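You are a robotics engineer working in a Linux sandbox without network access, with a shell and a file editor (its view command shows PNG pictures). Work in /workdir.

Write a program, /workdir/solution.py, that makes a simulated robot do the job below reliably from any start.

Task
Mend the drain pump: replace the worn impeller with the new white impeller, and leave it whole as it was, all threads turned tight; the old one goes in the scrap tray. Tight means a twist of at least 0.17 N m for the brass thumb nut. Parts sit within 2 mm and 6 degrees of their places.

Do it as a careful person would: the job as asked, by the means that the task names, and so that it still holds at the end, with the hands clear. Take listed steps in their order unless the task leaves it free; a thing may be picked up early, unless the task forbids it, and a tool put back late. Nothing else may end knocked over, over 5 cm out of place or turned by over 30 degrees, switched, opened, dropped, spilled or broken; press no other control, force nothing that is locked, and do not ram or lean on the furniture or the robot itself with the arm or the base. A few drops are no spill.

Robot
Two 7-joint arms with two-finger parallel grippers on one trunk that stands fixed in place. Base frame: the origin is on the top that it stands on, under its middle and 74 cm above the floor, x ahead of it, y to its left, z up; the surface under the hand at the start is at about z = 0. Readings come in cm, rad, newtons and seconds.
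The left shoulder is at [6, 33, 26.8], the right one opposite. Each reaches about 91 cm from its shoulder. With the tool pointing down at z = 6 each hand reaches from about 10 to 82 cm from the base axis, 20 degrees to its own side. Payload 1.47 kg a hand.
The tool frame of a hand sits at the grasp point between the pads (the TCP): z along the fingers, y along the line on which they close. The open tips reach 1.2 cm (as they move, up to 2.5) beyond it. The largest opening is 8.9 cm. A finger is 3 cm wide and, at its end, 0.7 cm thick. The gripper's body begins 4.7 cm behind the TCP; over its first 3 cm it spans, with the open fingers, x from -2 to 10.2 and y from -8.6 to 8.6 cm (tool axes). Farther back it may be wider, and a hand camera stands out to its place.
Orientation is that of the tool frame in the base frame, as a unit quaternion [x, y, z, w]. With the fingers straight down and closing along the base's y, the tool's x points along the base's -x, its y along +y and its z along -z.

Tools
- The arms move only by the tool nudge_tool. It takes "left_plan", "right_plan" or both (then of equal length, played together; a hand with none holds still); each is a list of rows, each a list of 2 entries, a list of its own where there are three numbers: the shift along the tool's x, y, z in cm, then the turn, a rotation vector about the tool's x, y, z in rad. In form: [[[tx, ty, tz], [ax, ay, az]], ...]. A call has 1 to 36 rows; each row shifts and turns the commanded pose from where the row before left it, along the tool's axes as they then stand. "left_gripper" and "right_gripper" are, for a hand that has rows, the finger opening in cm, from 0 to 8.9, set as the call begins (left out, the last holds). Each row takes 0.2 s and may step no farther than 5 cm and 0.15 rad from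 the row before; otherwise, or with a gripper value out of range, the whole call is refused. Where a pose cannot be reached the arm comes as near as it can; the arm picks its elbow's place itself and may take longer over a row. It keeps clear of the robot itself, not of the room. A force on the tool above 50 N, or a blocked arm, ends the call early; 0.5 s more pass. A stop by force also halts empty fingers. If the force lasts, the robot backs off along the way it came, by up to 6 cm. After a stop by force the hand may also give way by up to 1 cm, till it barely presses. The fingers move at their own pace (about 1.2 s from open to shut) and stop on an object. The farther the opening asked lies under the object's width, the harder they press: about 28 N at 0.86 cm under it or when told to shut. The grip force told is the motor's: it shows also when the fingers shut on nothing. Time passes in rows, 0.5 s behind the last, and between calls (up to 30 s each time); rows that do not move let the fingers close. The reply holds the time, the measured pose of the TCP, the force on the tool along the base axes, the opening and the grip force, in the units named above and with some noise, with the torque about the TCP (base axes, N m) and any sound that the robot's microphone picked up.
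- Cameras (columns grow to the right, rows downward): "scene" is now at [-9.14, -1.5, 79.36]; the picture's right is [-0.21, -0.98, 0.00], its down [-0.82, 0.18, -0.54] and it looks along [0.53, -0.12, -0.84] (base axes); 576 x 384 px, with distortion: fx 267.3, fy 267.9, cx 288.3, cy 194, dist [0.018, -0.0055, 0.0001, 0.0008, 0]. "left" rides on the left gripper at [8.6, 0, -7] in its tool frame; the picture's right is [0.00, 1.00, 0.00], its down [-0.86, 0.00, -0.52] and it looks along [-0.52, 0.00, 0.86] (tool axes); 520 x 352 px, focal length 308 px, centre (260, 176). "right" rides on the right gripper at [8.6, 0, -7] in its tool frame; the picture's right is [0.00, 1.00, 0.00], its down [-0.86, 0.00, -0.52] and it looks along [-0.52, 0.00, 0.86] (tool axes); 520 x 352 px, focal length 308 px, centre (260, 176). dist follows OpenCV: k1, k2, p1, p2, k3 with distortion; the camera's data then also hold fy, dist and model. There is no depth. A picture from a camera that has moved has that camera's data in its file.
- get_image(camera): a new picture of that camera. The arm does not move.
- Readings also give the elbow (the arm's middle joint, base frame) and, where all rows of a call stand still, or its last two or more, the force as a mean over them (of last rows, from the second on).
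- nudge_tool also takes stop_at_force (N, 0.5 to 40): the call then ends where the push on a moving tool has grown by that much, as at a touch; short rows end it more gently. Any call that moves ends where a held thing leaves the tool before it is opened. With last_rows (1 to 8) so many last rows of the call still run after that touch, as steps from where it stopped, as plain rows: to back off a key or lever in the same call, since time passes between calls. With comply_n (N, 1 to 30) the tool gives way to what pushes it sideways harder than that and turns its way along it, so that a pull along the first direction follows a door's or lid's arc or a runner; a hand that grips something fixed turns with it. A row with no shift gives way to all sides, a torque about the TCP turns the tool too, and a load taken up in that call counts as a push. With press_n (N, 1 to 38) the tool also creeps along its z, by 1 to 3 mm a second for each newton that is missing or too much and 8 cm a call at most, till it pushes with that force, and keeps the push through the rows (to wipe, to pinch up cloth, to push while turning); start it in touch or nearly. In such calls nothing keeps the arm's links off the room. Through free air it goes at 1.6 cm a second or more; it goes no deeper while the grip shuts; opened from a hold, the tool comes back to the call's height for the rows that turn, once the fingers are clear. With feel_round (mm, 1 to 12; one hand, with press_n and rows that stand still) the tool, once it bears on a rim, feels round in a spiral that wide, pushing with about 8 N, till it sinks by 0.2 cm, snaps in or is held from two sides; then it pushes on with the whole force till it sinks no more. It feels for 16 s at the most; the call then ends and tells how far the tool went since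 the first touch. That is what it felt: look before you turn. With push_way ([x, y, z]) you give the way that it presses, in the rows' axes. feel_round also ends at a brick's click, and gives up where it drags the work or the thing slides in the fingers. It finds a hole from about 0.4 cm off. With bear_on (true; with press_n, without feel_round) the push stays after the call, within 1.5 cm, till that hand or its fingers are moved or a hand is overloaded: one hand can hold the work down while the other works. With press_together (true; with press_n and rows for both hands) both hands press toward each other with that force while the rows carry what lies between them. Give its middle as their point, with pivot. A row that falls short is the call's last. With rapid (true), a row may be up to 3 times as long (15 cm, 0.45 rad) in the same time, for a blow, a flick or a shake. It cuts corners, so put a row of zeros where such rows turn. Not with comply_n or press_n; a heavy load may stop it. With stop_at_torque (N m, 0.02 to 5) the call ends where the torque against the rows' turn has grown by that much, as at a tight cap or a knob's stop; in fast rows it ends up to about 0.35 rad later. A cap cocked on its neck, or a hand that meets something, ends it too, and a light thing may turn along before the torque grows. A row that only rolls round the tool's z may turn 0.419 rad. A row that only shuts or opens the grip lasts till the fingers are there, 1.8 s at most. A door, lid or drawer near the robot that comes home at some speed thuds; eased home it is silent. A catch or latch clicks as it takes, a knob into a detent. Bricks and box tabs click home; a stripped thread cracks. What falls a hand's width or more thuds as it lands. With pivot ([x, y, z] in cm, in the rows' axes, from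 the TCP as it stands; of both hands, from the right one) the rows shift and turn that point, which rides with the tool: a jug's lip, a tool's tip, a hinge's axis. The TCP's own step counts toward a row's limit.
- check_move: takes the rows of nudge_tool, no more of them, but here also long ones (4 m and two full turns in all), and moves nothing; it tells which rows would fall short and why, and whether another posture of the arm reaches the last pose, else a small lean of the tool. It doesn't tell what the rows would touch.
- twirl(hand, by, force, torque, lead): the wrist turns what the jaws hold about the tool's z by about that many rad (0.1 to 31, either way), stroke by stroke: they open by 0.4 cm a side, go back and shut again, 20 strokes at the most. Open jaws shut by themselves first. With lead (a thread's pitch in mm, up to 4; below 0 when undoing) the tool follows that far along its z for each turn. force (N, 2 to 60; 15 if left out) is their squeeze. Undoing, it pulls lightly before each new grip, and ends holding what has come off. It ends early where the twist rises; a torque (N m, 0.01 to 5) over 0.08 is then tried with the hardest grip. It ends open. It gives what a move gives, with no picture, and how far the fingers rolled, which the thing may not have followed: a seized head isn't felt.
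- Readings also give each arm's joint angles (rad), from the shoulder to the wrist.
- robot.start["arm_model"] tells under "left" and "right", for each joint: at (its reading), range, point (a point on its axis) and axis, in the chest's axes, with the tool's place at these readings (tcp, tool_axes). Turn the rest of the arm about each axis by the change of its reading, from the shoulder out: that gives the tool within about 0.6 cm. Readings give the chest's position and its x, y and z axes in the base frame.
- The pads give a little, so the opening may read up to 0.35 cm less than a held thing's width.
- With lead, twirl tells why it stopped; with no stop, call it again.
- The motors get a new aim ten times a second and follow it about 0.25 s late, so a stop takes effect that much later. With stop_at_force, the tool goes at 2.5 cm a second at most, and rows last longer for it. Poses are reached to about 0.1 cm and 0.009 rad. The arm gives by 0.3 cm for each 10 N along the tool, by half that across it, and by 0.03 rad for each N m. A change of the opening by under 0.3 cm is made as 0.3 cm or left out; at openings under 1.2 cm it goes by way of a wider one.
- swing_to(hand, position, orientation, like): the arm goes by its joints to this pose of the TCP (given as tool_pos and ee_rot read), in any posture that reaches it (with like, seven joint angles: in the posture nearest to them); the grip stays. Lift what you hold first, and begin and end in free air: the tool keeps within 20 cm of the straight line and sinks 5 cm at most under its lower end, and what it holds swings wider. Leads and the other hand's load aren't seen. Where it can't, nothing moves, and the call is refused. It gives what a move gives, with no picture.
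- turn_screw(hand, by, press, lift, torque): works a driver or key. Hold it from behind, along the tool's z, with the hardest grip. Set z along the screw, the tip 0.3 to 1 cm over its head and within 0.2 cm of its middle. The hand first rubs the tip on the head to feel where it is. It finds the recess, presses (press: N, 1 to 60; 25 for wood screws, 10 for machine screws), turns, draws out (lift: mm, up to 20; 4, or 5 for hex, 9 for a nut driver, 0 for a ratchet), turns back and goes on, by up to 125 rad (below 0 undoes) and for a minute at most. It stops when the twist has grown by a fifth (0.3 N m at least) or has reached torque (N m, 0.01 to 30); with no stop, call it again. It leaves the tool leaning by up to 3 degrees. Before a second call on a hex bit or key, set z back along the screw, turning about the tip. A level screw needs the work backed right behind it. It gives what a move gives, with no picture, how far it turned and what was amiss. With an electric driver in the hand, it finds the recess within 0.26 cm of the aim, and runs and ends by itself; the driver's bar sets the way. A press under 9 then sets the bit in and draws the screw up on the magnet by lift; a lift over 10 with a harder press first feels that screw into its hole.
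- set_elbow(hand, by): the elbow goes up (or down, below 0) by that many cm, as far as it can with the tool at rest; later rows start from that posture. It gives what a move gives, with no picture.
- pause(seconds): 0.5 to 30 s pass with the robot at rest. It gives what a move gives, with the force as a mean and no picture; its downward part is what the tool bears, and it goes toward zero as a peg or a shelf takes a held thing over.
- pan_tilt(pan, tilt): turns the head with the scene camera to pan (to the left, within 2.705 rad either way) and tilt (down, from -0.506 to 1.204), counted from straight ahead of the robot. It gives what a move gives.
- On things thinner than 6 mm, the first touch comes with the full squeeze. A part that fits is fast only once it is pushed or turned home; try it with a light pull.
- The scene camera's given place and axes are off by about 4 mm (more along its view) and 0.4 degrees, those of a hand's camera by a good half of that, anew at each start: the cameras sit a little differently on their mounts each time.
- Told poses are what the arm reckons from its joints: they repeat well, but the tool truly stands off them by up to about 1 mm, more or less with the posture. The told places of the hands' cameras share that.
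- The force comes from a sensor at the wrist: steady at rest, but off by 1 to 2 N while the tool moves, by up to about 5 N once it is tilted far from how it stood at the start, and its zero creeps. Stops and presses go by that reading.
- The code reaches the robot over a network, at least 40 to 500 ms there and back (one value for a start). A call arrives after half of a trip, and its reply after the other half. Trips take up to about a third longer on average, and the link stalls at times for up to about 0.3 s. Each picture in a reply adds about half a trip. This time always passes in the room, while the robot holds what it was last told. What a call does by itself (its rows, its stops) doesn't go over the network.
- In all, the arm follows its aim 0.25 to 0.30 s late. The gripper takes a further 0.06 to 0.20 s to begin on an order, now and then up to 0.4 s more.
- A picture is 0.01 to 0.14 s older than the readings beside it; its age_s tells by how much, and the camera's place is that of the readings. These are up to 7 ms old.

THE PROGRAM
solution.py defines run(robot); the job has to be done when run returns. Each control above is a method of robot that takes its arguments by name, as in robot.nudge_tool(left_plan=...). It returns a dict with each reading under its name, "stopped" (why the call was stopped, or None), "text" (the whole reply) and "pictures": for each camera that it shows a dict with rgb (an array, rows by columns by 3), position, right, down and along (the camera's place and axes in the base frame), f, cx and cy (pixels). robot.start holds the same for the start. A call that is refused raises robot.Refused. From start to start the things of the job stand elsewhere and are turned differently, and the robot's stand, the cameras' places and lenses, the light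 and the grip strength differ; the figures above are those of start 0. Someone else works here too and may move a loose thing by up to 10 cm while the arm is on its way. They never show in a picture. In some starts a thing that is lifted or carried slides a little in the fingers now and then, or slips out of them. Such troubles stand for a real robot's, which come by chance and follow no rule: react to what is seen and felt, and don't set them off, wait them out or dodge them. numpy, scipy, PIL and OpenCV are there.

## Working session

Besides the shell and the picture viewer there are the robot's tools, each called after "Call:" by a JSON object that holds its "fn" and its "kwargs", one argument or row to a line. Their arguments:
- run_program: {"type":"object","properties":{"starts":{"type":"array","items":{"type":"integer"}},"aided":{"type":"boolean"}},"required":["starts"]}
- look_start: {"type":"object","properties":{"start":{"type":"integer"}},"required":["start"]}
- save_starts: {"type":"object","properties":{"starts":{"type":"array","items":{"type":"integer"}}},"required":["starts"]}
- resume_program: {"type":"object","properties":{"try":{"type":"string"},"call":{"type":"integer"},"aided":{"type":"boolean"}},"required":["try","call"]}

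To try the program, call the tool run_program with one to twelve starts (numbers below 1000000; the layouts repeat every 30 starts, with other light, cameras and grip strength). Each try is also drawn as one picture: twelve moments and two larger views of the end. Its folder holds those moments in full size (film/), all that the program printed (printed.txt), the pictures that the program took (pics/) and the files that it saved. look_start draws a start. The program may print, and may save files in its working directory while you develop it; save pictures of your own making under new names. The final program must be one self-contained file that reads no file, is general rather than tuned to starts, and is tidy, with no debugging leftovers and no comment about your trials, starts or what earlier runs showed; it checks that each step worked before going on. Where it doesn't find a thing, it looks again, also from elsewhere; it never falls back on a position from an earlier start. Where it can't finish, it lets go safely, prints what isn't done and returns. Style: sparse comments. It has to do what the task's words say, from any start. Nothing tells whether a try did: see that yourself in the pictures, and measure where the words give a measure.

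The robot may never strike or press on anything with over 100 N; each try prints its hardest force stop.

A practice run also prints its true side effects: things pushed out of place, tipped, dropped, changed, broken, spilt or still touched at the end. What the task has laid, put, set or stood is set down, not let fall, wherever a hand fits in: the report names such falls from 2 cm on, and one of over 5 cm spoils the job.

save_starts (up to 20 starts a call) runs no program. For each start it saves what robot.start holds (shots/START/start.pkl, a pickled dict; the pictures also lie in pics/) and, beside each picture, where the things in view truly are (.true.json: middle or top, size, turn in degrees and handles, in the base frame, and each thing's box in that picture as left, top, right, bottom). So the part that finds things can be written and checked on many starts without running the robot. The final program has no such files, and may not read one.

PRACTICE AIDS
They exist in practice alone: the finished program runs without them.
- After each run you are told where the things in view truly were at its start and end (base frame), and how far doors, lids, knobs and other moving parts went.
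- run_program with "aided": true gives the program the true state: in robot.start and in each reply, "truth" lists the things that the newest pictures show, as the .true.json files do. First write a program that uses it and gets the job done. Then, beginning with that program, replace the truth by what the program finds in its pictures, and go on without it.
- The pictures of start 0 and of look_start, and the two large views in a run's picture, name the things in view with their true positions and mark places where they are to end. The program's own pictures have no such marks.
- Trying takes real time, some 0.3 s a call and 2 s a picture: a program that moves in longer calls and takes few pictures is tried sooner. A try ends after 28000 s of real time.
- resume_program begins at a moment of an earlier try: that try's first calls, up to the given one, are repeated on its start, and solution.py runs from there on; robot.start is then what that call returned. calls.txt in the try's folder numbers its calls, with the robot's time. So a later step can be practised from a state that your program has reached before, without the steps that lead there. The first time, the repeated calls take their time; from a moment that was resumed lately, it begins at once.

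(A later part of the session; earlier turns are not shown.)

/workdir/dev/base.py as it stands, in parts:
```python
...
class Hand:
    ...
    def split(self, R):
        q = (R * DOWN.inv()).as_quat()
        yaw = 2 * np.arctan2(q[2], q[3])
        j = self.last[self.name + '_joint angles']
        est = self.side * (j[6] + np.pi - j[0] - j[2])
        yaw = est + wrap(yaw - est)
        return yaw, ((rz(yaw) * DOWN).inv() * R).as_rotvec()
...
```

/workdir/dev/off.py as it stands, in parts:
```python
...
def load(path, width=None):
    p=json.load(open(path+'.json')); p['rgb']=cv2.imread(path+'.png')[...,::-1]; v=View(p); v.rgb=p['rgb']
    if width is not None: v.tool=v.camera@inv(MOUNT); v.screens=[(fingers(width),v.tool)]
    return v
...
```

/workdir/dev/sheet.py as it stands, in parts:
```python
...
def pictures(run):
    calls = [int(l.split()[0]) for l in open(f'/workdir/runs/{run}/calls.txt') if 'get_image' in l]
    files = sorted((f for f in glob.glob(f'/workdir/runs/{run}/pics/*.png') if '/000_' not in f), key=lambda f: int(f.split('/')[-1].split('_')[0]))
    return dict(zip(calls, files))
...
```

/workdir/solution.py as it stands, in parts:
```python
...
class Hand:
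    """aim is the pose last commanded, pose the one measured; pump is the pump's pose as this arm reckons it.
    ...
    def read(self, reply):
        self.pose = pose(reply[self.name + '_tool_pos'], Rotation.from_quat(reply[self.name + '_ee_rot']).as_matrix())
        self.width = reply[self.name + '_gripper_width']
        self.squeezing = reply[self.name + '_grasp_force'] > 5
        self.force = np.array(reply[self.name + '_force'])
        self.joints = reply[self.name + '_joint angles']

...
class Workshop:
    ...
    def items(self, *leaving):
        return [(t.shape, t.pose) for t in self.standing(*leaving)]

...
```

Call:
{"fn": "resume_program", "kwargs": {
  "try": "051_start140",
  "call": 292
}}

```text
start 140: the program crashed; ended at 960 s after 0 calls; force stops 0; side effects: dp lid is still touched; picture: runs/052_start140/film.png
truly, at the start (base frame, cm): white impeller middle [35.1, 24.9, 1.2], turned 17.0 degrees; pump housing middle [30.3, -5.0, 9.4], turned -90.0 degrees; inlet lid middle [31.8, -5.0, 13.6], turned -90.0 degrees; brass thumb nut middle [31.8, 0.4, 13.5], turned -90.0 degrees; brass thumb nut middle [31.8, -10.4, 13.5], turned -90.0 degrees; scrap tray inside top [24.4, -43.3, 0.3], turned -77.0 degrees; leaflet middle [52.7, -11.3, 13.3], turned -94.0 degrees
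truly, at the end (base frame, cm): white impeller middle [31.8, -5.0, 7.9], turned 90.0 degrees; pump housing middle [30.4, -5.0, 9.4], turned -90.0 degrees; inlet lid middle [32.5, 5.7, 36.0], turned -55.0 degrees; brass thumb nut middle [20.0, 3.9, 0.8], turned -119.0 degrees; brass thumb nut middle [32.1, 12.0, 0.8], turned -88.0 degrees; worn impeller middle [24.9, -43.4, 1.6], turned 149.0 degrees; scrap tray inside top [24.5, -43.3, 0.3], turned -77.0 degrees; leaflet middle [52.7, -11.3, 13.3], turned -94.0 degrees; scrap tray middle [24.5, -43.3, 1.4], turned -77.0 degrees
Traceback (most recent call last):
  File "solution.py", line 1610, in run
    hand = Hand(robot, 'left')
  File "solution.py", line 708, in __init__
    self.mount = inv(self.pose) @ View(robot.start['pictures'][name]).camera
                                       ~~~~~~~~~~~~~~~~~~~~~~~^^^^^^
KeyError: 'left'
```

```bash
cd /workdir && ls runs | tail -3 && wc -l solution.py old/clean_051.py && tail -22 solution.py && cmp old/clean_048.py old/clean_051.py && echo same
```

```text
051_start142
051_start143
052_start140
  1626 solution.py
  1606 old/clean_051.py
  3232 total
    except (Mishap, robot.Refused) as trouble:
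        print(f'The arm could not withdraw: {trouble}.')


def run(robot):
    hand = Hand(robot, 'left')
    print('start', np.round(hand.pose[:3, 3], 2), hand.joints, hand.flipped(), hand.width)
    print([ (j['range']) for j in robot.start['arm_model']['left']['joints']] if 'arm_model' in robot.start and 'joints' in robot.start['arm_model']['left'] else robot.start.get('arm_model'))
    for k in range(4):
        place = [38.0, np.clip(hand.polar(hand.aim)[1], -0.8, 0.8), 38.0]
        radius, bearing, height = place
        T = hand.poses([[radius, bearing, height, bearing + np.pi, 0, 0, 0]])[0]
        print('at', np.round(hand.pose[:3, 3], 2), 'yaw', yaw_and_lean(hand.pose)[0], hand.joints, 'goal', np.round(T[:3, 3], 2), bearing + np.pi)
        try:
            r = robot.swing_to(hand='left', position=T[:3, 3].tolist(), orientation=Rotation.from_matrix(T[:3, :3]).as_quat().tolist(),
                           like=[float(-hand.side * bearing), -0.3, 0, 2.0, 0, 1.5, 0])
            print('ok', r['left_joint angles'])
            break
        except robot.Refused as e:
            print('refused:', e)
        T = hand.poses([[*place, place[1] + hand.side * hand.roll(hand.aim), 0, 0, 0]])[0]
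        hand.follow(hand.route(T)); hand.resync()
same
```

```bash
cd /workdir && python - <<'EOF'
s = open('solution.py').read()
s = s.replace("""    hand = Hand(robot, 'left')
    print('start'""", """    robot.start['pictures'] = robot.get_image(camera='left')['pictures']
    hand = Hand(robot, 'left')
    print('start'""")
s = s.replace("""    print([ (j['range']) for j in robot.start['arm_model']['left']['joints']] if 'arm_model' in robot.start and 'joints' in robot.start['arm_model']['left'] else robot.start.get('arm_model'))
""", "")
open('solution.py', 'w').write(s)
open('dev/probe_swing.py', 'w').write(s)
EOF
python -c "
import pickle,glob
p=sorted(glob.glob('/workdir/shots/*/start.pkl'))[0]
m=pickle.load(open(p,'rb'))['arm_model']['left']
print(m if not isinstance(m,dict) else {k:(v if k!='joints' else [j['range'] for j in v]) for k,v in m.items()})
" | cut -c1-900
```

```text
{'at': [0.61401, -0.03159, 0.15115, 1.59401, 0.00454, 1.579, -2.37609], 'range': [[-3.05433, 3.05433], [-2.02458, 2.05949], [-3.05433, 3.05433], [-0.05236, 3.15905], [-3.05433, 3.05433], [-1.65806, 3.10669], [-3.05433, 3.05433]], 'point': [[6.0, 33.0, 0.0], [6.0, 33.0, 0.0], [5.25, 33.53, 29.29], [9.03, 29.9, 29.45], [33.66, 6.19, 37.48], [33.66, 6.19, 37.48], [39.15, 0.93, 27.78]], 'axis': [[0.0, 0.0, -1.0], [0.5761, 0.8174, 0.0], [0.0258, -0.0182, -0.9995], [0.6926, 0.7213, 0.0047], [-0.7213, 0.6926, -0.008], [0.6926, 0.7213, 0.0002], [0.0001, -0.0003, 1.0]], 'slides': [False, False, False, False, False, False, False], 'tcp': [39.14, 0.94, 12.8], 'tool_axes': [[-1.0, -0.0004, 0.0001], [-0.0004, 1.0, 0.0003], [-0.0001, 0.0003, -1.0]]}
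```

Call:
{"fn": "resume_program", "kwargs": {
  "try": "051_start140",
  "call": 292
}}

```text
start 140: the program ran to its end; ended at 966 s after 4 calls; force stops 0; side effects: dp lid is still touched; picture: runs/053_start140/film.png
truly, at the start (base frame, cm): white impeller middle [35.1, 24.9, 1.2], turned 17.0 degrees; pump housing middle [30.3, -5.0, 9.4], turned -90.0 degrees; inlet lid middle [31.8, -5.0, 13.6], turned -90.0 degrees; brass thumb nut middle [31.8, 0.4, 13.5], turned -90.0 degrees; brass thumb nut middle [31.8, -10.4, 13.5], turned -90.0 degrees; scrap tray inside top [24.4, -43.3, 0.3], turned -77.0 degrees; leaflet middle [52.7, -11.3, 13.3], turned -94.0 degrees
truly, at the end (base frame, cm): white impeller middle [31.8, -5.0, 7.9], turned 90.0 degrees; pump housing middle [30.4, -5.0, 9.4], turned -90.0 degrees; inlet lid middle [32.5, 5.8, 35.9], turned -136.0 degrees; brass thumb nut middle [20.0, 3.9, 0.8], turned -119.0 degrees; brass thumb nut middle [32.1, 12.0, 0.8], turned -88.0 degrees; worn impeller middle [24.9, -43.4, 1.6], turned 149.0 degrees; scrap tray inside top [24.5, -43.3, 0.3], turned -77.0 degrees; leaflet middle [52.7, -11.3, 13.3], turned -94.0 degrees; scrap tray middle [24.5, -43.3, 1.4], turned -77.0 degrees
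start [32.49  5.71 38.09] [-1.134, 0.581, 2.293, 1.899, -0.426, 1.644, 1.833] True 3.0
at [32.49  5.71 38.09] yaw 3.7591704592442894 [-1.134, 0.581, 2.293, 1.899, -0.426, 1.644, 1.833] goal [32.47  5.74 38.  ] 2.3415926535897933
refused: it found no way there; nothing moved
at [32.49  5.7  37.92] yaw 3.7572650714504157 [-1.134, 0.581, 2.293, 1.904, -0.428, 1.639, 1.833] goal [32.47  5.74 38.  ] 2.3415926535897933
ok [0.773, -0.318, 0.019, 1.929, 0.009, 1.531, -0.007]
```

```bash
cd /workdir && cp old/clean_051.py solution.py && cmp solution.py runs/051_start140/solution.py && cmp solution.py runs/050_start120/solution.py && echo identical && head -24 solution.py && echo ... && grep -n "#" solution.py | cut -c1-170; echo; grep -n -i -E "truth|open\(|pickle|imwrite|imread|debug|trial|start [0-9]|runs/" solution.py; awk 'length>120' solution.py | wc -l; grep -n "print(" solution.py
```

```text
identical
"""Replace the drain pump's worn impeller. Lengths are in cm, angles in rad, poses are 4 x 4 matrices."""
from collections import Counter
from functools import lru_cache
from itertools import islice, product

import cv2
import numpy as np
from numpy.linalg import inv, norm
from scipy.ndimage import binary_fill_holes, distance_transform_edt
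from scipy.spatial import cKDTree
from scipy.spatial.transform import Rotation

X, Y, Z = np.eye(3)
DOWN = np.diag([-1.0, 1.0, -1.0])
TURN = 2 * np.pi


class Mishap(Exception):
    """A step went wrong and may be tried again."""


# Poses

def rot(vector):
...
22:# Poses
107:# Shapes
259:# In the pump's frame: the wall behind the bench, its shelf, and the space that a part fallen on the pump may take.
292:# Vision
294:# Log ratios of red and blue to green, and log brightness, all relative to the table's wood.
363:        elif colour == 'brown':  # it differs from the wood only by its fine detail
562:# Things and the room
564:PLAY = 1.2  # the fingers open this much wider than what they are to grip
693:# An arm
879:# The job
881:# How far a fit may shift a pose along x, y, z and turn it about them.
888:ASIDE = 64.0  # a hand waits this far out, past the bench's end
916:    # What is where
950:    # Moving about
1017:    # Looking
1265:    # Picking up
1412:    # Putting down
1503:    # Fitting

0
1243:                print(f'Trying again: {mishap}.')
1602:        print(f'Stopped: {trouble}. Not done: {"; ".join(name for name, _ in steps)}.')
1606:        print(f'The arm could not withdraw: {trouble}.')
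```

Call:
{"fn": "run_program", "kwargs": {
  "starts": [144,145,146,147,148,149,156,165,171,186,200,213]
}}

```text
start 144: the program ran to its end; ended at 1229 s after 299 calls; force stops 0; side effects: none; picture: runs/054_start144/film.png
truly, at the start (base frame, cm): white impeller middle [19.8, 5.7, 1.2], turned 42.0 degrees; pump housing middle [30.3, 0.0, 9.4], turned -90.0 degrees; inlet lid middle [31.8, 0.0, 13.6], turned -90.0 degrees; brass thumb nut middle [31.8, 5.4, 13.5], turned -90.0 degrees; brass thumb nut middle [31.8, -5.4, 13.5], turned -90.0 degrees; scrap tray inside top [29.4, -30.3, 0.3], turned -103.0 degrees; leaflet middle [54.9, -10.8, 13.3], turned -103.0 degrees; scrap tray middle [29.4, -30.3, 1.4], turned -103.0 degrees
truly, at the end (base frame, cm): white impeller middle [31.8, 0.0, 7.9], turned 0.0 degrees; pump housing middle [30.4, 0.1, 9.4], turned -90.0 degrees; inlet lid middle [31.8, 0.0, 13.6], turned -90.0 degrees; brass thumb nut middle [31.8, 5.4, 13.6], turned 22.0 degrees; brass thumb nut middle [31.8, -5.4, 13.6], turned -124.0 degrees; worn impeller middle [30.0, -30.1, 1.6], turned -148.0 degrees; scrap tray inside top [29.4, -30.3, 0.3], turned -103.0 degrees

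start 145: the program ran to its end; ended at 1133 s after 284 calls; force stops 0; side effects: none; picture: runs/054_start145/film.png
truly, at the start (base frame, cm): white impeller middle [35.8, 24.2, 1.2], turned 99.0 degrees; pump housing middle [35.3, 10.0, 9.4], turned -90.0 degrees; inlet lid middle [36.8, 10.0, 13.6], turned -90.0 degrees; brass thumb nut middle [36.8, 15.4, 13.5], turned -90.0 degrees; brass thumb nut middle [36.8, 4.6, 13.5], turned -90.0 degrees; scrap tray inside top [33.1, -5.2, 0.3], turned -93.0 degrees; scrap tray middle [33.1, -5.2, 1.4], turned -93.0 degrees; leaflet middle [63.9, 9.1, 13.3], turned -99.0 degrees
truly, at the end (base frame, cm): pump housing middle [35.4, 10.0, 9.4], turned -90.0 degrees; inlet lid middle [36.8, 9.9, 13.6], turned -90.0 degrees; brass thumb nut middle [36.8, 15.4, 13.6], turned 58.0 degrees; brass thumb nut middle [36.8, 4.6, 13.6], turned -126.0 degrees; worn impeller middle [33.3, -5.6, 1.6], turned -92.0 degrees; scrap tray inside top [33.1, -5.2, 0.3], turned -93.0 degrees

start 146: the program ran to its end; ended at 1252 s after 330 calls; force stops 0; side effects: none; picture: runs/054_start146/film.png
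truly, at the start (base frame, cm): white impeller middle [37.5, 9.5, 1.2], turned 152.0 degrees; pump housing middle [35.3, -5.0, 9.4], turned -90.0 degrees; inlet lid middle [36.8, -5.0, 13.6], turned -90.0 degrees; brass thumb nut middle [36.8, 0.4, 13.5], turned -90.0 degrees; brass thumb nut middle [36.8, -10.4, 13.5], turned -90.0 degrees; scrap tray inside top [45.9, -31.0, 0.3], turned -101.0 degrees; leaflet middle [61.5, 7.4, 13.3], turned -78.0 degrees
truly, at the end (base frame, cm): pump housing middle [35.4, -5.0, 9.4], turned -90.0 degrees; inlet lid middle [36.9, -4.9, 13.6], turned -90.0 degrees; brass thumb nut middle [36.8, 0.4, 13.6], turned 86.0 degrees; brass thumb nut middle [36.8, -10.4, 13.6], turned -101.0 degrees; worn impeller middle [46.4, -30.7, 1.6], turned -146.0 degrees; scrap tray inside top [45.9, -31.0, 0.3], turned -101.0 degrees
Trying again: the lid is not where it was.

start 147: the program ran to its end; ended at 1330 s after 378 calls; force stops 0; side effects: none; picture: runs/054_start147/film.png
truly, at the start (base frame, cm): white impeller middle [26.2, 24.4, 1.2], turned -67.0 degrees; pump housing middle [35.3, 15.0, 9.4], turned -90.0 degrees; inlet lid middle [36.8, 15.0, 13.6], turned -90.0 degrees; brass thumb nut middle [36.8, 20.4, 13.5], turned -90.0 degrees; brass thumb nut middle [36.8, 9.6, 13.5], turned -90.0 degrees; scrap tray inside top [30.2, -19.4, 0.3], turned -80.0 degrees; leaflet middle [56.8, 20.5, 13.3], turned -87.0 degrees; scrap tray middle [30.2, -19.4, 1.4], turned -80.0 degrees
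truly, at the end (base frame, cm): pump housing middle [35.4, 14.9, 9.4], turned -90.0 degrees; inlet lid middle [36.9, 15.0, 13.6], turned -90.0 degrees; brass thumb nut middle [36.8, 20.4, 13.6], turned -112.0 degrees; brass thumb nut middle [36.8, 9.6, 13.6], turned -147.0 degrees; worn impeller middle [30.6, -19.6, 1.6], turned -79.0 degrees; scrap tray inside top [30.2, -19.4, 0.3], turned -80.0 degrees; laundry soap box middle [17.8, -87.0, 1.6], turned -86.0 degrees; mending kit box middle [27.8, -87.0, 1.2], turned -93.0 degrees
Trying again: the second thumb nut slipped out of the fingers.
Trying again: the second thumb nut may not stand upright yet.
Trying again: the second thumb nut slipped out of the fingers.

start 148: the program ran to its end; ended at 1249 s after 299 calls; force stops 0; side effects: none; picture: runs/054_start148/film.png
truly, at the start (base frame, cm): white impeller middle [41.3, 28.4, 1.2], turned 103.0 degrees; pump housing middle [35.3, -5.0, 9.4], turned -90.0 degrees; inlet lid middle [36.8, -5.0, 13.6], turned -90.0 degrees; brass thumb nut middle [36.8, 0.4, 13.5], turned -90.0 degrees; brass thumb nut middle [36.8, -10.4, 13.5], turned -90.0 degrees; scrap tray inside top [24.1, -36.3, 0.3], turned -120.0 degrees; leaflet middle [59.1, -11.9, 13.3], turned -92.0 degrees
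truly, at the end (base frame, cm): pump housing middle [35.4, -5.0, 9.4], turned -90.0 degrees; inlet lid middle [36.9, -4.9, 13.6], turned -90.0 degrees; brass thumb nut middle [36.8, 0.4, 13.6], turned 127.0 degrees; brass thumb nut middle [36.8, -10.4, 13.6], turned 177.0 degrees; worn impeller middle [24.6, -36.3, 1.6], turned -123.0 degrees

start 149: the program ran to its end; ended at 1260 s after 305 calls; force stops 0; side effects: none; picture: runs/054_start149/film.png
truly, at the start (base frame, cm): white impeller middle [21.0, 17.1, 1.2], turned 95.0 degrees; pump housing middle [35.3, 0.0, 9.4], turned -90.0 degrees; inlet lid middle [36.8, 0.0, 13.6], turned -90.0 degrees; brass thumb nut middle [36.8, 5.4, 13.5], turned -90.0 degrees; brass thumb nut middle [36.8, -5.4, 13.5], turned -90.0 degrees; scrap tray inside top [42.8, -38.8, 0.3], turned -50.0 degrees; leaflet middle [57.9, 10.8, 13.3], turned -95.0 degrees; scrap tray middle [42.8, -38.8, 1.4], turned -50.0 degrees
truly, at the end (base frame, cm): pump housing middle [35.4, 0.0, 9.4], turned -90.0 degrees; inlet lid middle [36.9, -0.1, 13.6], turned -90.0 degrees; brass thumb nut middle [36.8, 5.4, 13.6], turned -80.0 degrees; brass thumb nut middle [36.8, -5.4, 13.6], turned -34.0 degrees; worn impeller middle [43.2, -38.6, 1.6], turned -140.0 degrees; scrap tray inside top [42.8, -38.8, 0.3], turned -50.0 degrees

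start 156: the program ran to its end; ended at 1171 s after 306 calls; force stops 0; side effects: none; picture: runs/054_start156/film.png
truly, at the start (base frame, cm): white impeller middle [25.5, 17.6, 1.2], turned 148.0 degrees; pump housing middle [25.3, -5.0, 9.4], turned -90.0 degrees; inlet lid middle [26.8, -5.0, 13.6], turned -90.0 degrees; brass thumb nut middle [26.8, 0.4, 13.5], turned -90.0 degrees; brass thumb nut middle [26.8, -10.4, 13.5], turned -90.0 degrees; scrap tray inside top [34.2, -32.9, 0.3], turned -73.0 degrees; leaflet middle [52.5, 0.5, 13.3], turned -78.0 degrees; scrap tray middle [34.2, -32.9, 1.4], turned -73.0 degrees
truly, at the end (base frame, cm): pump housing middle [25.3, -4.9, 9.4], turned -90.0 degrees; inlet lid middle [26.8, -5.0, 13.6], turned -90.0 degrees; brass thumb nut middle [26.8, 0.4, 13.6], turned -84.0 degrees; brass thumb nut middle [26.8, -10.4, 13.6], turned -20.0 degrees; worn impeller middle [34.4, -32.6, 1.6], turned -163.0 degrees; scrap tray inside top [34.2, -32.9, 0.3], turned -73.0 degrees

start 165: the program ran to its end; ended at 1280 s after 353 calls; force stops 0; side effects: none; picture: runs/054_start165/film.png
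truly, at the start (base frame, cm): white impeller middle [11.9, 14.3, 1.2], turned -126.0 degrees; pump housing middle [20.3, 0.0, 9.4], turned -90.0 degrees; inlet lid middle [21.8, 0.0, 13.6], turned -90.0 degrees; brass thumb nut middle [21.8, 5.4, 13.5], turned -90.0 degrees; brass thumb nut middle [21.8, -5.4, 13.5], turned -90.0 degrees; scrap tray inside top [32.4, -30.9, 0.3], turned -115.0 degrees; leaflet middle [45.7, 0.0, 13.3], turned -88.0 degrees; scrap tray middle [32.4, -30.9, 1.4], turned -115.0 degrees
truly, at the end (base frame, cm): pump housing middle [20.4, -0.1, 9.4], turned -90.0 degrees; inlet lid middle [21.8, 0.0, 13.6], turned -90.0 degrees; brass thumb nut middle [21.8, 5.4, 13.6], turned 167.0 degrees; brass thumb nut middle [21.8, -5.4, 13.6], turned 21.0 degrees; worn impeller middle [33.0, -30.7, 1.6], turned -159.0 degrees; scrap tray inside top [32.4, -30.9, 0.3], turned -115.0 degrees
Trying again: the white impeller has to be gripped anew.
Trying again: the white impeller slipped out of the fingers.

start 171: the program ran to its end; ended at 1277 s after 294 calls; force stops 0; side effects: none; picture: runs/054_start171/film.png
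truly, at the start (base frame, cm): white impeller middle [47.4, 29.8, 1.2], turned -45.0 degrees; pump housing middle [30.3, 5.0, 9.4], turned -90.0 degrees; inlet lid middle [31.8, 5.0, 13.6], turned -90.0 degrees; brass thumb nut middle [31.8, 10.4, 13.5], turned -90.0 degrees; brass thumb nut middle [31.8, -0.4, 13.5], turned -90.0 degrees; scrap tray inside top [22.2, -25.6, 0.3], turned -71.0 degrees; leaflet middle [54.2, -3.1, 13.3], turned -82.0 degrees; scrap tray middle [22.2, -25.6, 1.4], turned -71.0 degrees
truly, at the end (base frame, cm): pump housing middle [30.4, 4.9, 9.4], turned -90.0 degrees; inlet lid middle [31.8, 4.9, 13.6], turned -90.0 degrees; brass thumb nut middle [31.8, 10.4, 13.6], turned -77.0 degrees; brass thumb nut middle [31.8, -0.4, 13.6], turned 46.0 degrees; worn impeller middle [22.6, -25.3, 1.6], turned -117.0 degrees; scrap tray inside top [22.3, -25.6, 0.3], turned -71.0 degrees

start 186: the program ran to its end; ended at 1310 s after 369 calls; force stops 0; side effects: none; picture: runs/054_start186/film.png
truly, at the start (base frame, cm): white impeller middle [25.5, 17.6, 1.2], turned 148.0 degrees; pump housing middle [25.3, -5.0, 9.4], turned -90.0 degrees; inlet lid middle [26.8, -5.0, 13.6], turned -90.0 degrees; brass thumb nut middle [26.8, 0.4, 13.5], turned -90.0 degrees; brass thumb nut middle [26.8, -10.4, 13.5], turned -90.0 degrees; scrap tray inside top [34.2, -32.9, 0.3], turned -73.0 degrees; leaflet middle [52.5, 0.5, 13.3], turned -78.0 degrees; scrap tray middle [34.2, -32.9, 1.4], turned -73.0 degrees
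truly, at the end (base frame, cm): white impeller middle [26.8, -5.0, 7.9], turned 180.0 degrees; pump housing middle [25.3, -5.0, 9.4], turned -90.0 degrees; inlet lid middle [26.9, -4.9, 13.6], turned -90.0 degrees; brass thumb nut middle [26.8, 0.4, 13.6], turned 106.0 degrees; brass thumb nut middle [26.8, -10.4, 13.6], turned -84.0 degrees; worn impeller middle [34.5, -32.8, 1.6], turned -164.0 degrees; scrap tray inside top [34.2, -32.9, 0.3], turned -73.0 degrees
Trying again: the first thumb nut slipped out of the fingers.
Trying again: the first thumb nut may not stand upright yet.

start 200: the program ran to its end; ended at 1305 s after 397 calls; force stops 0; side effects: none; picture: runs/054_start200/film.png
truly, at the start (base frame, cm): white impeller middle [35.1, 24.9, 1.2], turned 17.0 degrees; pump housing middle [30.3, -5.0, 9.4], turned -90.0 degrees; inlet lid middle [31.8, -5.0, 13.6], turned -90.0 degrees; brass thumb nut middle [31.8, 0.4, 13.5], turned -90.0 degrees; brass thumb nut middle [31.8, -10.4, 13.5], turned -90.0 degrees; scrap tray inside top [24.4, -43.3, 0.3], turned -77.0 degrees; leaflet middle [52.7, -11.3, 13.3], turned -94.0 degrees; scrap tray middle [24.4, -43.3, 1.4], turned -77.0 degrees
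truly, at the end (base frame, cm): pump housing middle [30.4, -5.1, 9.4], turned -90.0 degrees; inlet lid middle [31.9, -5.1, 13.6], turned -90.0 degrees; brass thumb nut middle [31.8, 0.4, 13.6], turned -93.0 degrees; brass thumb nut middle [31.8, -10.4, 13.6], turned 71.0 degrees; worn impeller middle [24.5, -43.5, 1.6], turned 103.0 degrees; scrap tray inside top [24.4, -43.3, 0.3], turned -77.0 degrees; scrap tray middle [24.4, -43.3, 1.4], turned -77.0 degrees
Trying again: the second thumb nut slipped out of the fingers.
Trying again: the second thumb nut slipped out of the fingers.
Trying again: the second thumb nut may not stand upright yet.

start 213: the program ran to its end; ended at 1193 s after 288 calls; force stops 0; side effects: none; picture: runs/054_start213/film.png
truly, at the start (base frame, cm): white impeller middle [31.9, 24.1, 1.2], turned 70.0 degrees; pump housing middle [35.3, 5.0, 9.4], turned -90.0 degrees; inlet lid middle [36.8, 5.0, 13.6], turned -90.0 degrees; brass thumb nut middle [36.8, 10.4, 13.5], turned -90.0 degrees; brass thumb nut middle [36.8, -0.4, 13.5], turned -90.0 degrees; scrap tray inside top [26.2, -21.4, 0.3], turned -120.0 degrees; leaflet middle [60.3, 14.8, 13.3], turned -107.0 degrees; scrap tray middle [26.2, -21.4, 1.4], turned -120.0 degrees
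truly, at the end (base frame, cm): pump housing middle [35.3, 5.1, 9.4], turned -90.0 degrees; inlet lid middle [36.8, 5.1, 13.6], turned -90.0 degrees; brass thumb nut middle [36.8, 10.4, 13.6], turned 36.0 degrees; brass thumb nut middle [36.8, -0.4, 13.6], turned -69.0 degrees; worn impeller middle [26.2, -21.2, 1.6], turned -119.0 degrees; scrap tray inside top [26.2, -21.4, 0.3], turned -120.0 degrees
```

```bash
cd /workdir && cat dev/sheet.py && ls runs/054_start165/pics | grep png | sed -n '1,8p;100,104p' && python - <<'EOF'
import glob, re, numpy as np
from PIL import Image, ImageDraw
runs = sorted(glob.glob('runs/05[014]_start*'))
tiles = []
for r in runs:
    calls = [(int(a), float(b), c) for a, b, _, c in (l.split() for l in open(r + '/calls.txt'))]
    run, last = 0, None
    for i in range(1, len(calls)):
        run = run + 1 if calls[i][2] == 'nudge_tool' and calls[i][1] - calls[i-1][1] < 1.8 else 0
        if run >= 6: last = i
    k = next(i for i in range(last, len(calls)) if calls[i][2] == 'get_image')
    n = sum(c[2] == 'get_image' for c in calls[:k + 1])
    print(r[-3:], calls[k][0], n, end=' | ')
EOF
```

```text
# sheet.py run call call ... : the pictures taken at those calls
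import sys, glob, cv2, numpy as np
def pictures(run):
    calls = [int(l.split()[0]) for l in open(f'/workdir/runs/{run}/calls.txt') if 'get_image' in l]
    files = sorted((f for f in glob.glob(f'/workdir/runs/{run}/pics/*.png') if '/000_' not in f), key=lambda f: int(f.split('/')[-1].split('_')[0]))
    return dict(zip(calls, files))
if __name__ == '__main__':
    P = pictures(sys.argv[1]); ims = []
    for k in sys.argv[2:]:
        im = cv2.resize(cv2.imread(P[int(k)]), (520, 352)); cv2.putText(im, k, (3, 16), 0, 0.6, (255, 0, 255), 2); ims.append(im)
    while len(ims) % 3: ims.append(ims[0] * 0)
    cv2.imwrite('/workdir/v/x.png', np.vstack([np.hstack(ims[i:i + 3]) for i in range(0, len(ims), 3)]))
000_left.png
000_right.png
000_scene.png
005_scene.png
009_left.png
011_left.png
015_left.png
018_left.png
378_left.png
385_left.png
120 180 50 | 121 187 54 | 122 193 55 | 123 213 65 | 124 173 49 | 125 184 51 | 126 196 54 | 127 191 54 | 128 296 91 | 129 187 54 | 130 185 53 | 131 172 50 | 132 191 55 | 133 170 49 | 134 190 55 | 135 227 65 | 136 185 54 | 137 168 49 | 138 191 53 | 139 194 55 | 140 264 80 | 141 225 65 | 142 178 50 | 143 186 52 | 144 195 56 | 145 181 50 | 146 191 55 | 147 275 85 | 148 190 55 | 149 195 54 | 156 201 55 | 165 246 70 | 171 186 54 | 186 259 77 | 200 292 90 | 213 185 53 | 
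```

```bash
cd /workdir && python - <<'EOF'
import glob, sys, cv2, numpy as np
sys.path.insert(0, 'dev')
from sheet import pictures
runs = sorted(glob.glob('runs/05[014]_start*'))
tiles, ends = [], []
for r in runs:
    calls = [(int(a), float(b), c) for a, b, _, c in (l.split() for l in open(r + '/calls.txt'))]
    run, last = 0, None
    for i in range(1, len(calls)):
        run = run + 1 if calls[i][2] == 'nudge_tool' and calls[i][1] - calls[i-1][1] < 1.8 else 0
        if run >= 6: last = i
    k = next(calls[i][0] for i in range(last, len(calls)) if calls[i][2] == 'get_image')
    im = cv2.imread(pictures(r.split('/')[1])[k])[70:250, 150:370].copy()
    cv2.putText(im, r[-3:], (3, 16), 0, 0.6, (255, 0, 255), 2); tiles.append(im)
    if '054' in r:
        e = cv2.imread(sorted(glob.glob(r + '/film/*.png'))[-1]); h, w = e.shape[:2]
        e = cv2.resize(e[int(h*.2):int(h*.8), int(w*.2):int(w*.85)], (400, 250)); cv2.putText(e, r[-3:], (3, 16), 0, 0.6, (255, 0, 255), 2); ends.append(e)
cv2.imwrite('v/seated_sheet.png', np.vstack([np.hstack(tiles[i:i + 6]) for i in range(0, 36, 6)]))
cv2.imwrite('v/ends_sheet.png', np.vstack([np.hstack(ends[i:i + 3]) for i in range(0, 12, 3)]))
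EOF
cmp solution.py runs/054_start213/solution.py && echo "final file = tested file"; grep -l "slipped" runs/05[014]_*/printed.txt | wc -l; cat runs/05[014]_*/printed.txt | sort | uniq -c
```

```text
final file = tested file
10
      1 Trying again: the first thumb nut may not stand upright yet.
      2 Trying again: the first thumb nut slipped out of the fingers.
      1 Trying again: the housing is not where it was.
      1 Trying again: the housing may not stand upright yet.
      3 Trying again: the housing slipped out of the fingers.
      2 Trying again: the left arm refused a move.
      1 Trying again: the lid is not where it was.
      4 Trying again: the second thumb nut may not stand upright yet.
      5 Trying again: the second thumb nut slipped out of the fingers.
      1 Trying again: the white impeller has to be gripped anew.
      1 Trying again: the white impeller is not where it was.
      1 Trying again: the white impeller slipped out of the fingers.
      1 Trying again: the worn impeller slipped out of the fingers.
```

View /workdir/v/seated_sheet.png

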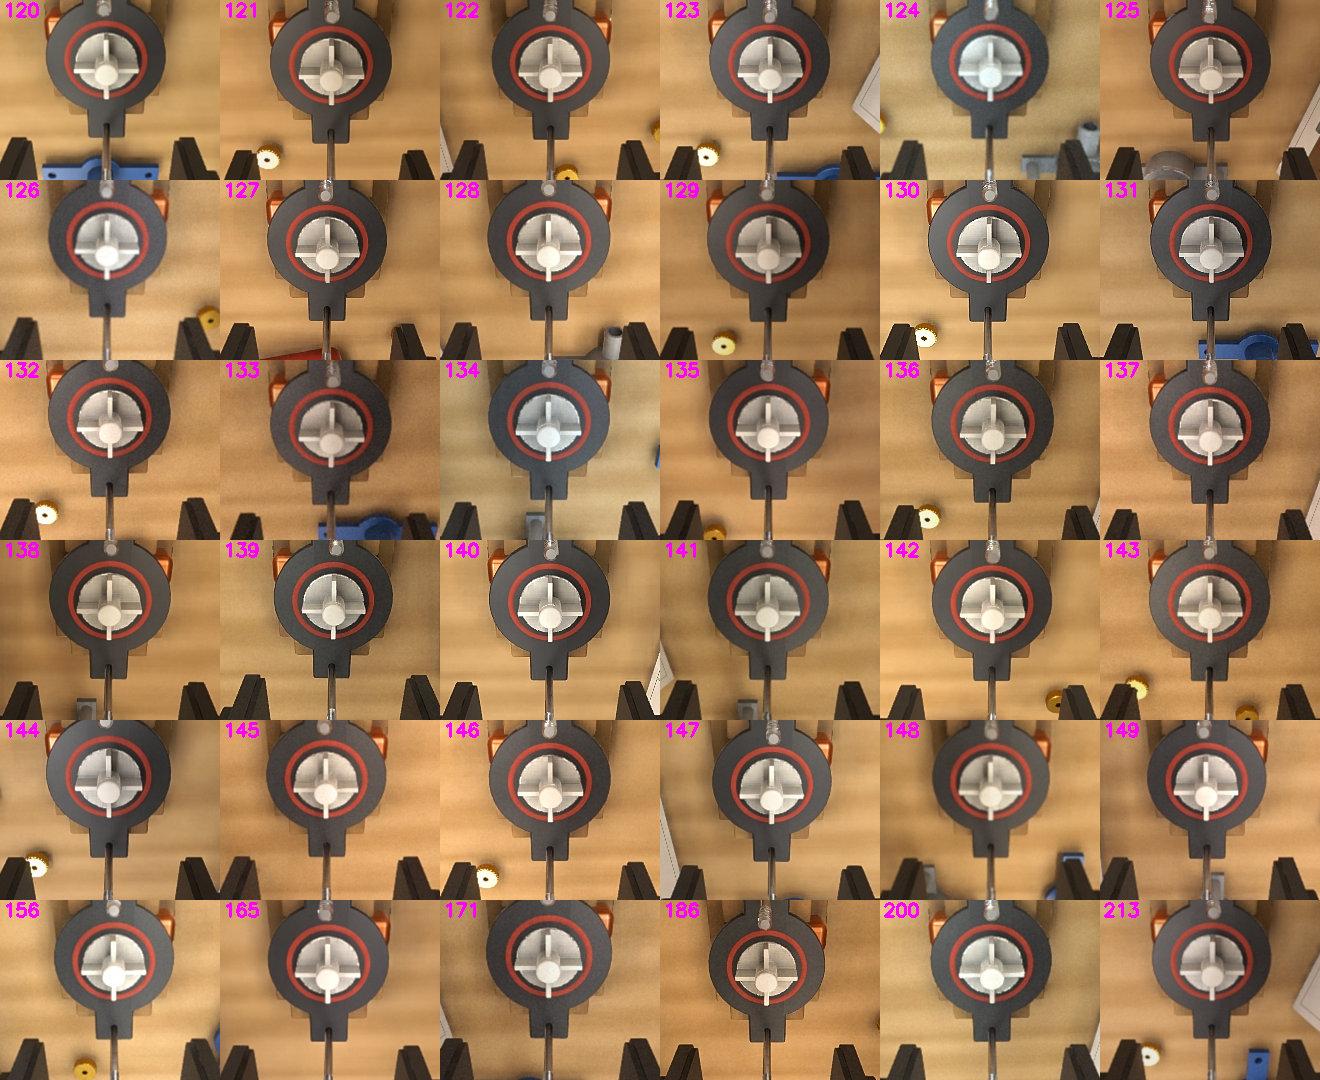

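View /workdir/v/ends_sheet.png

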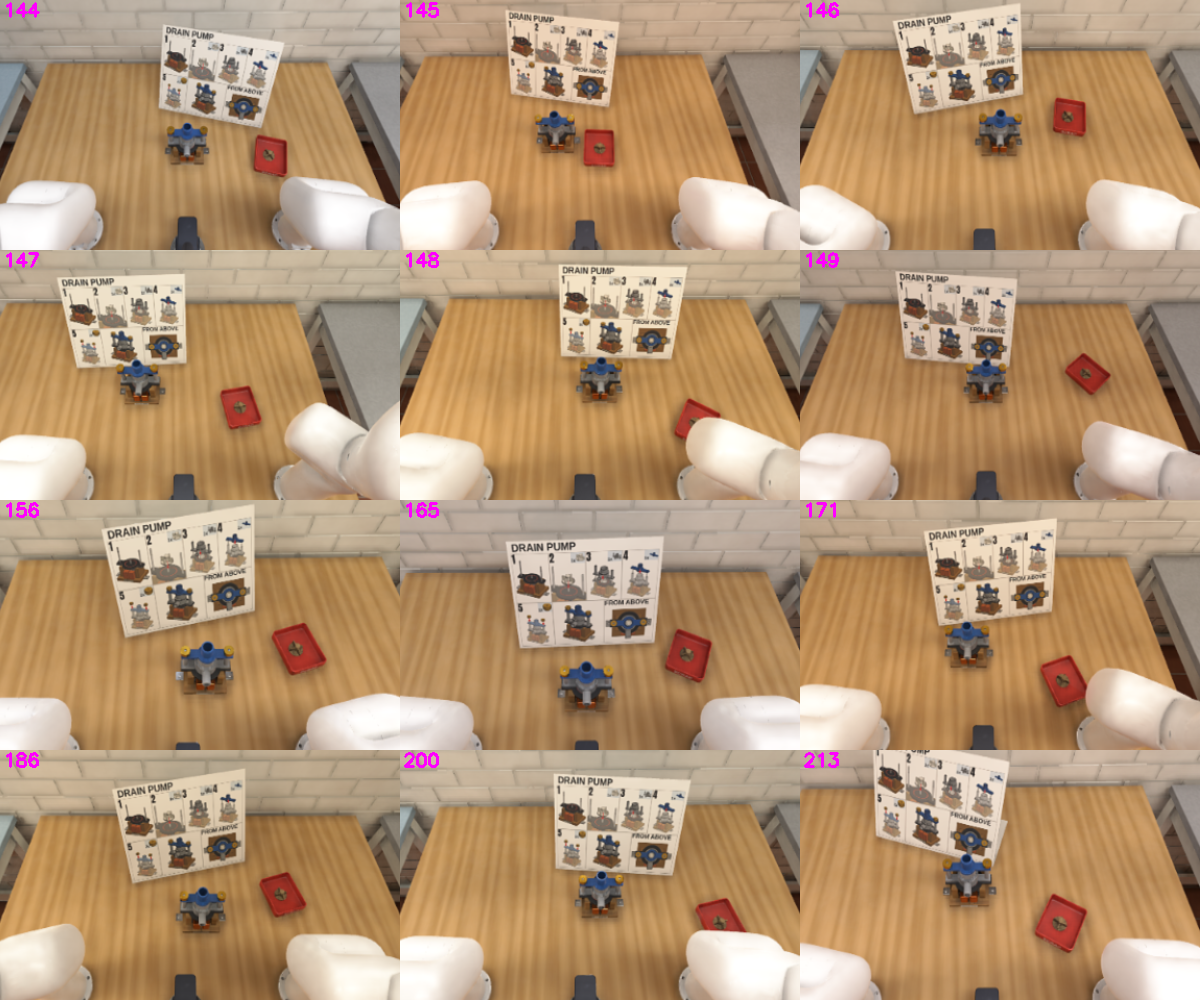

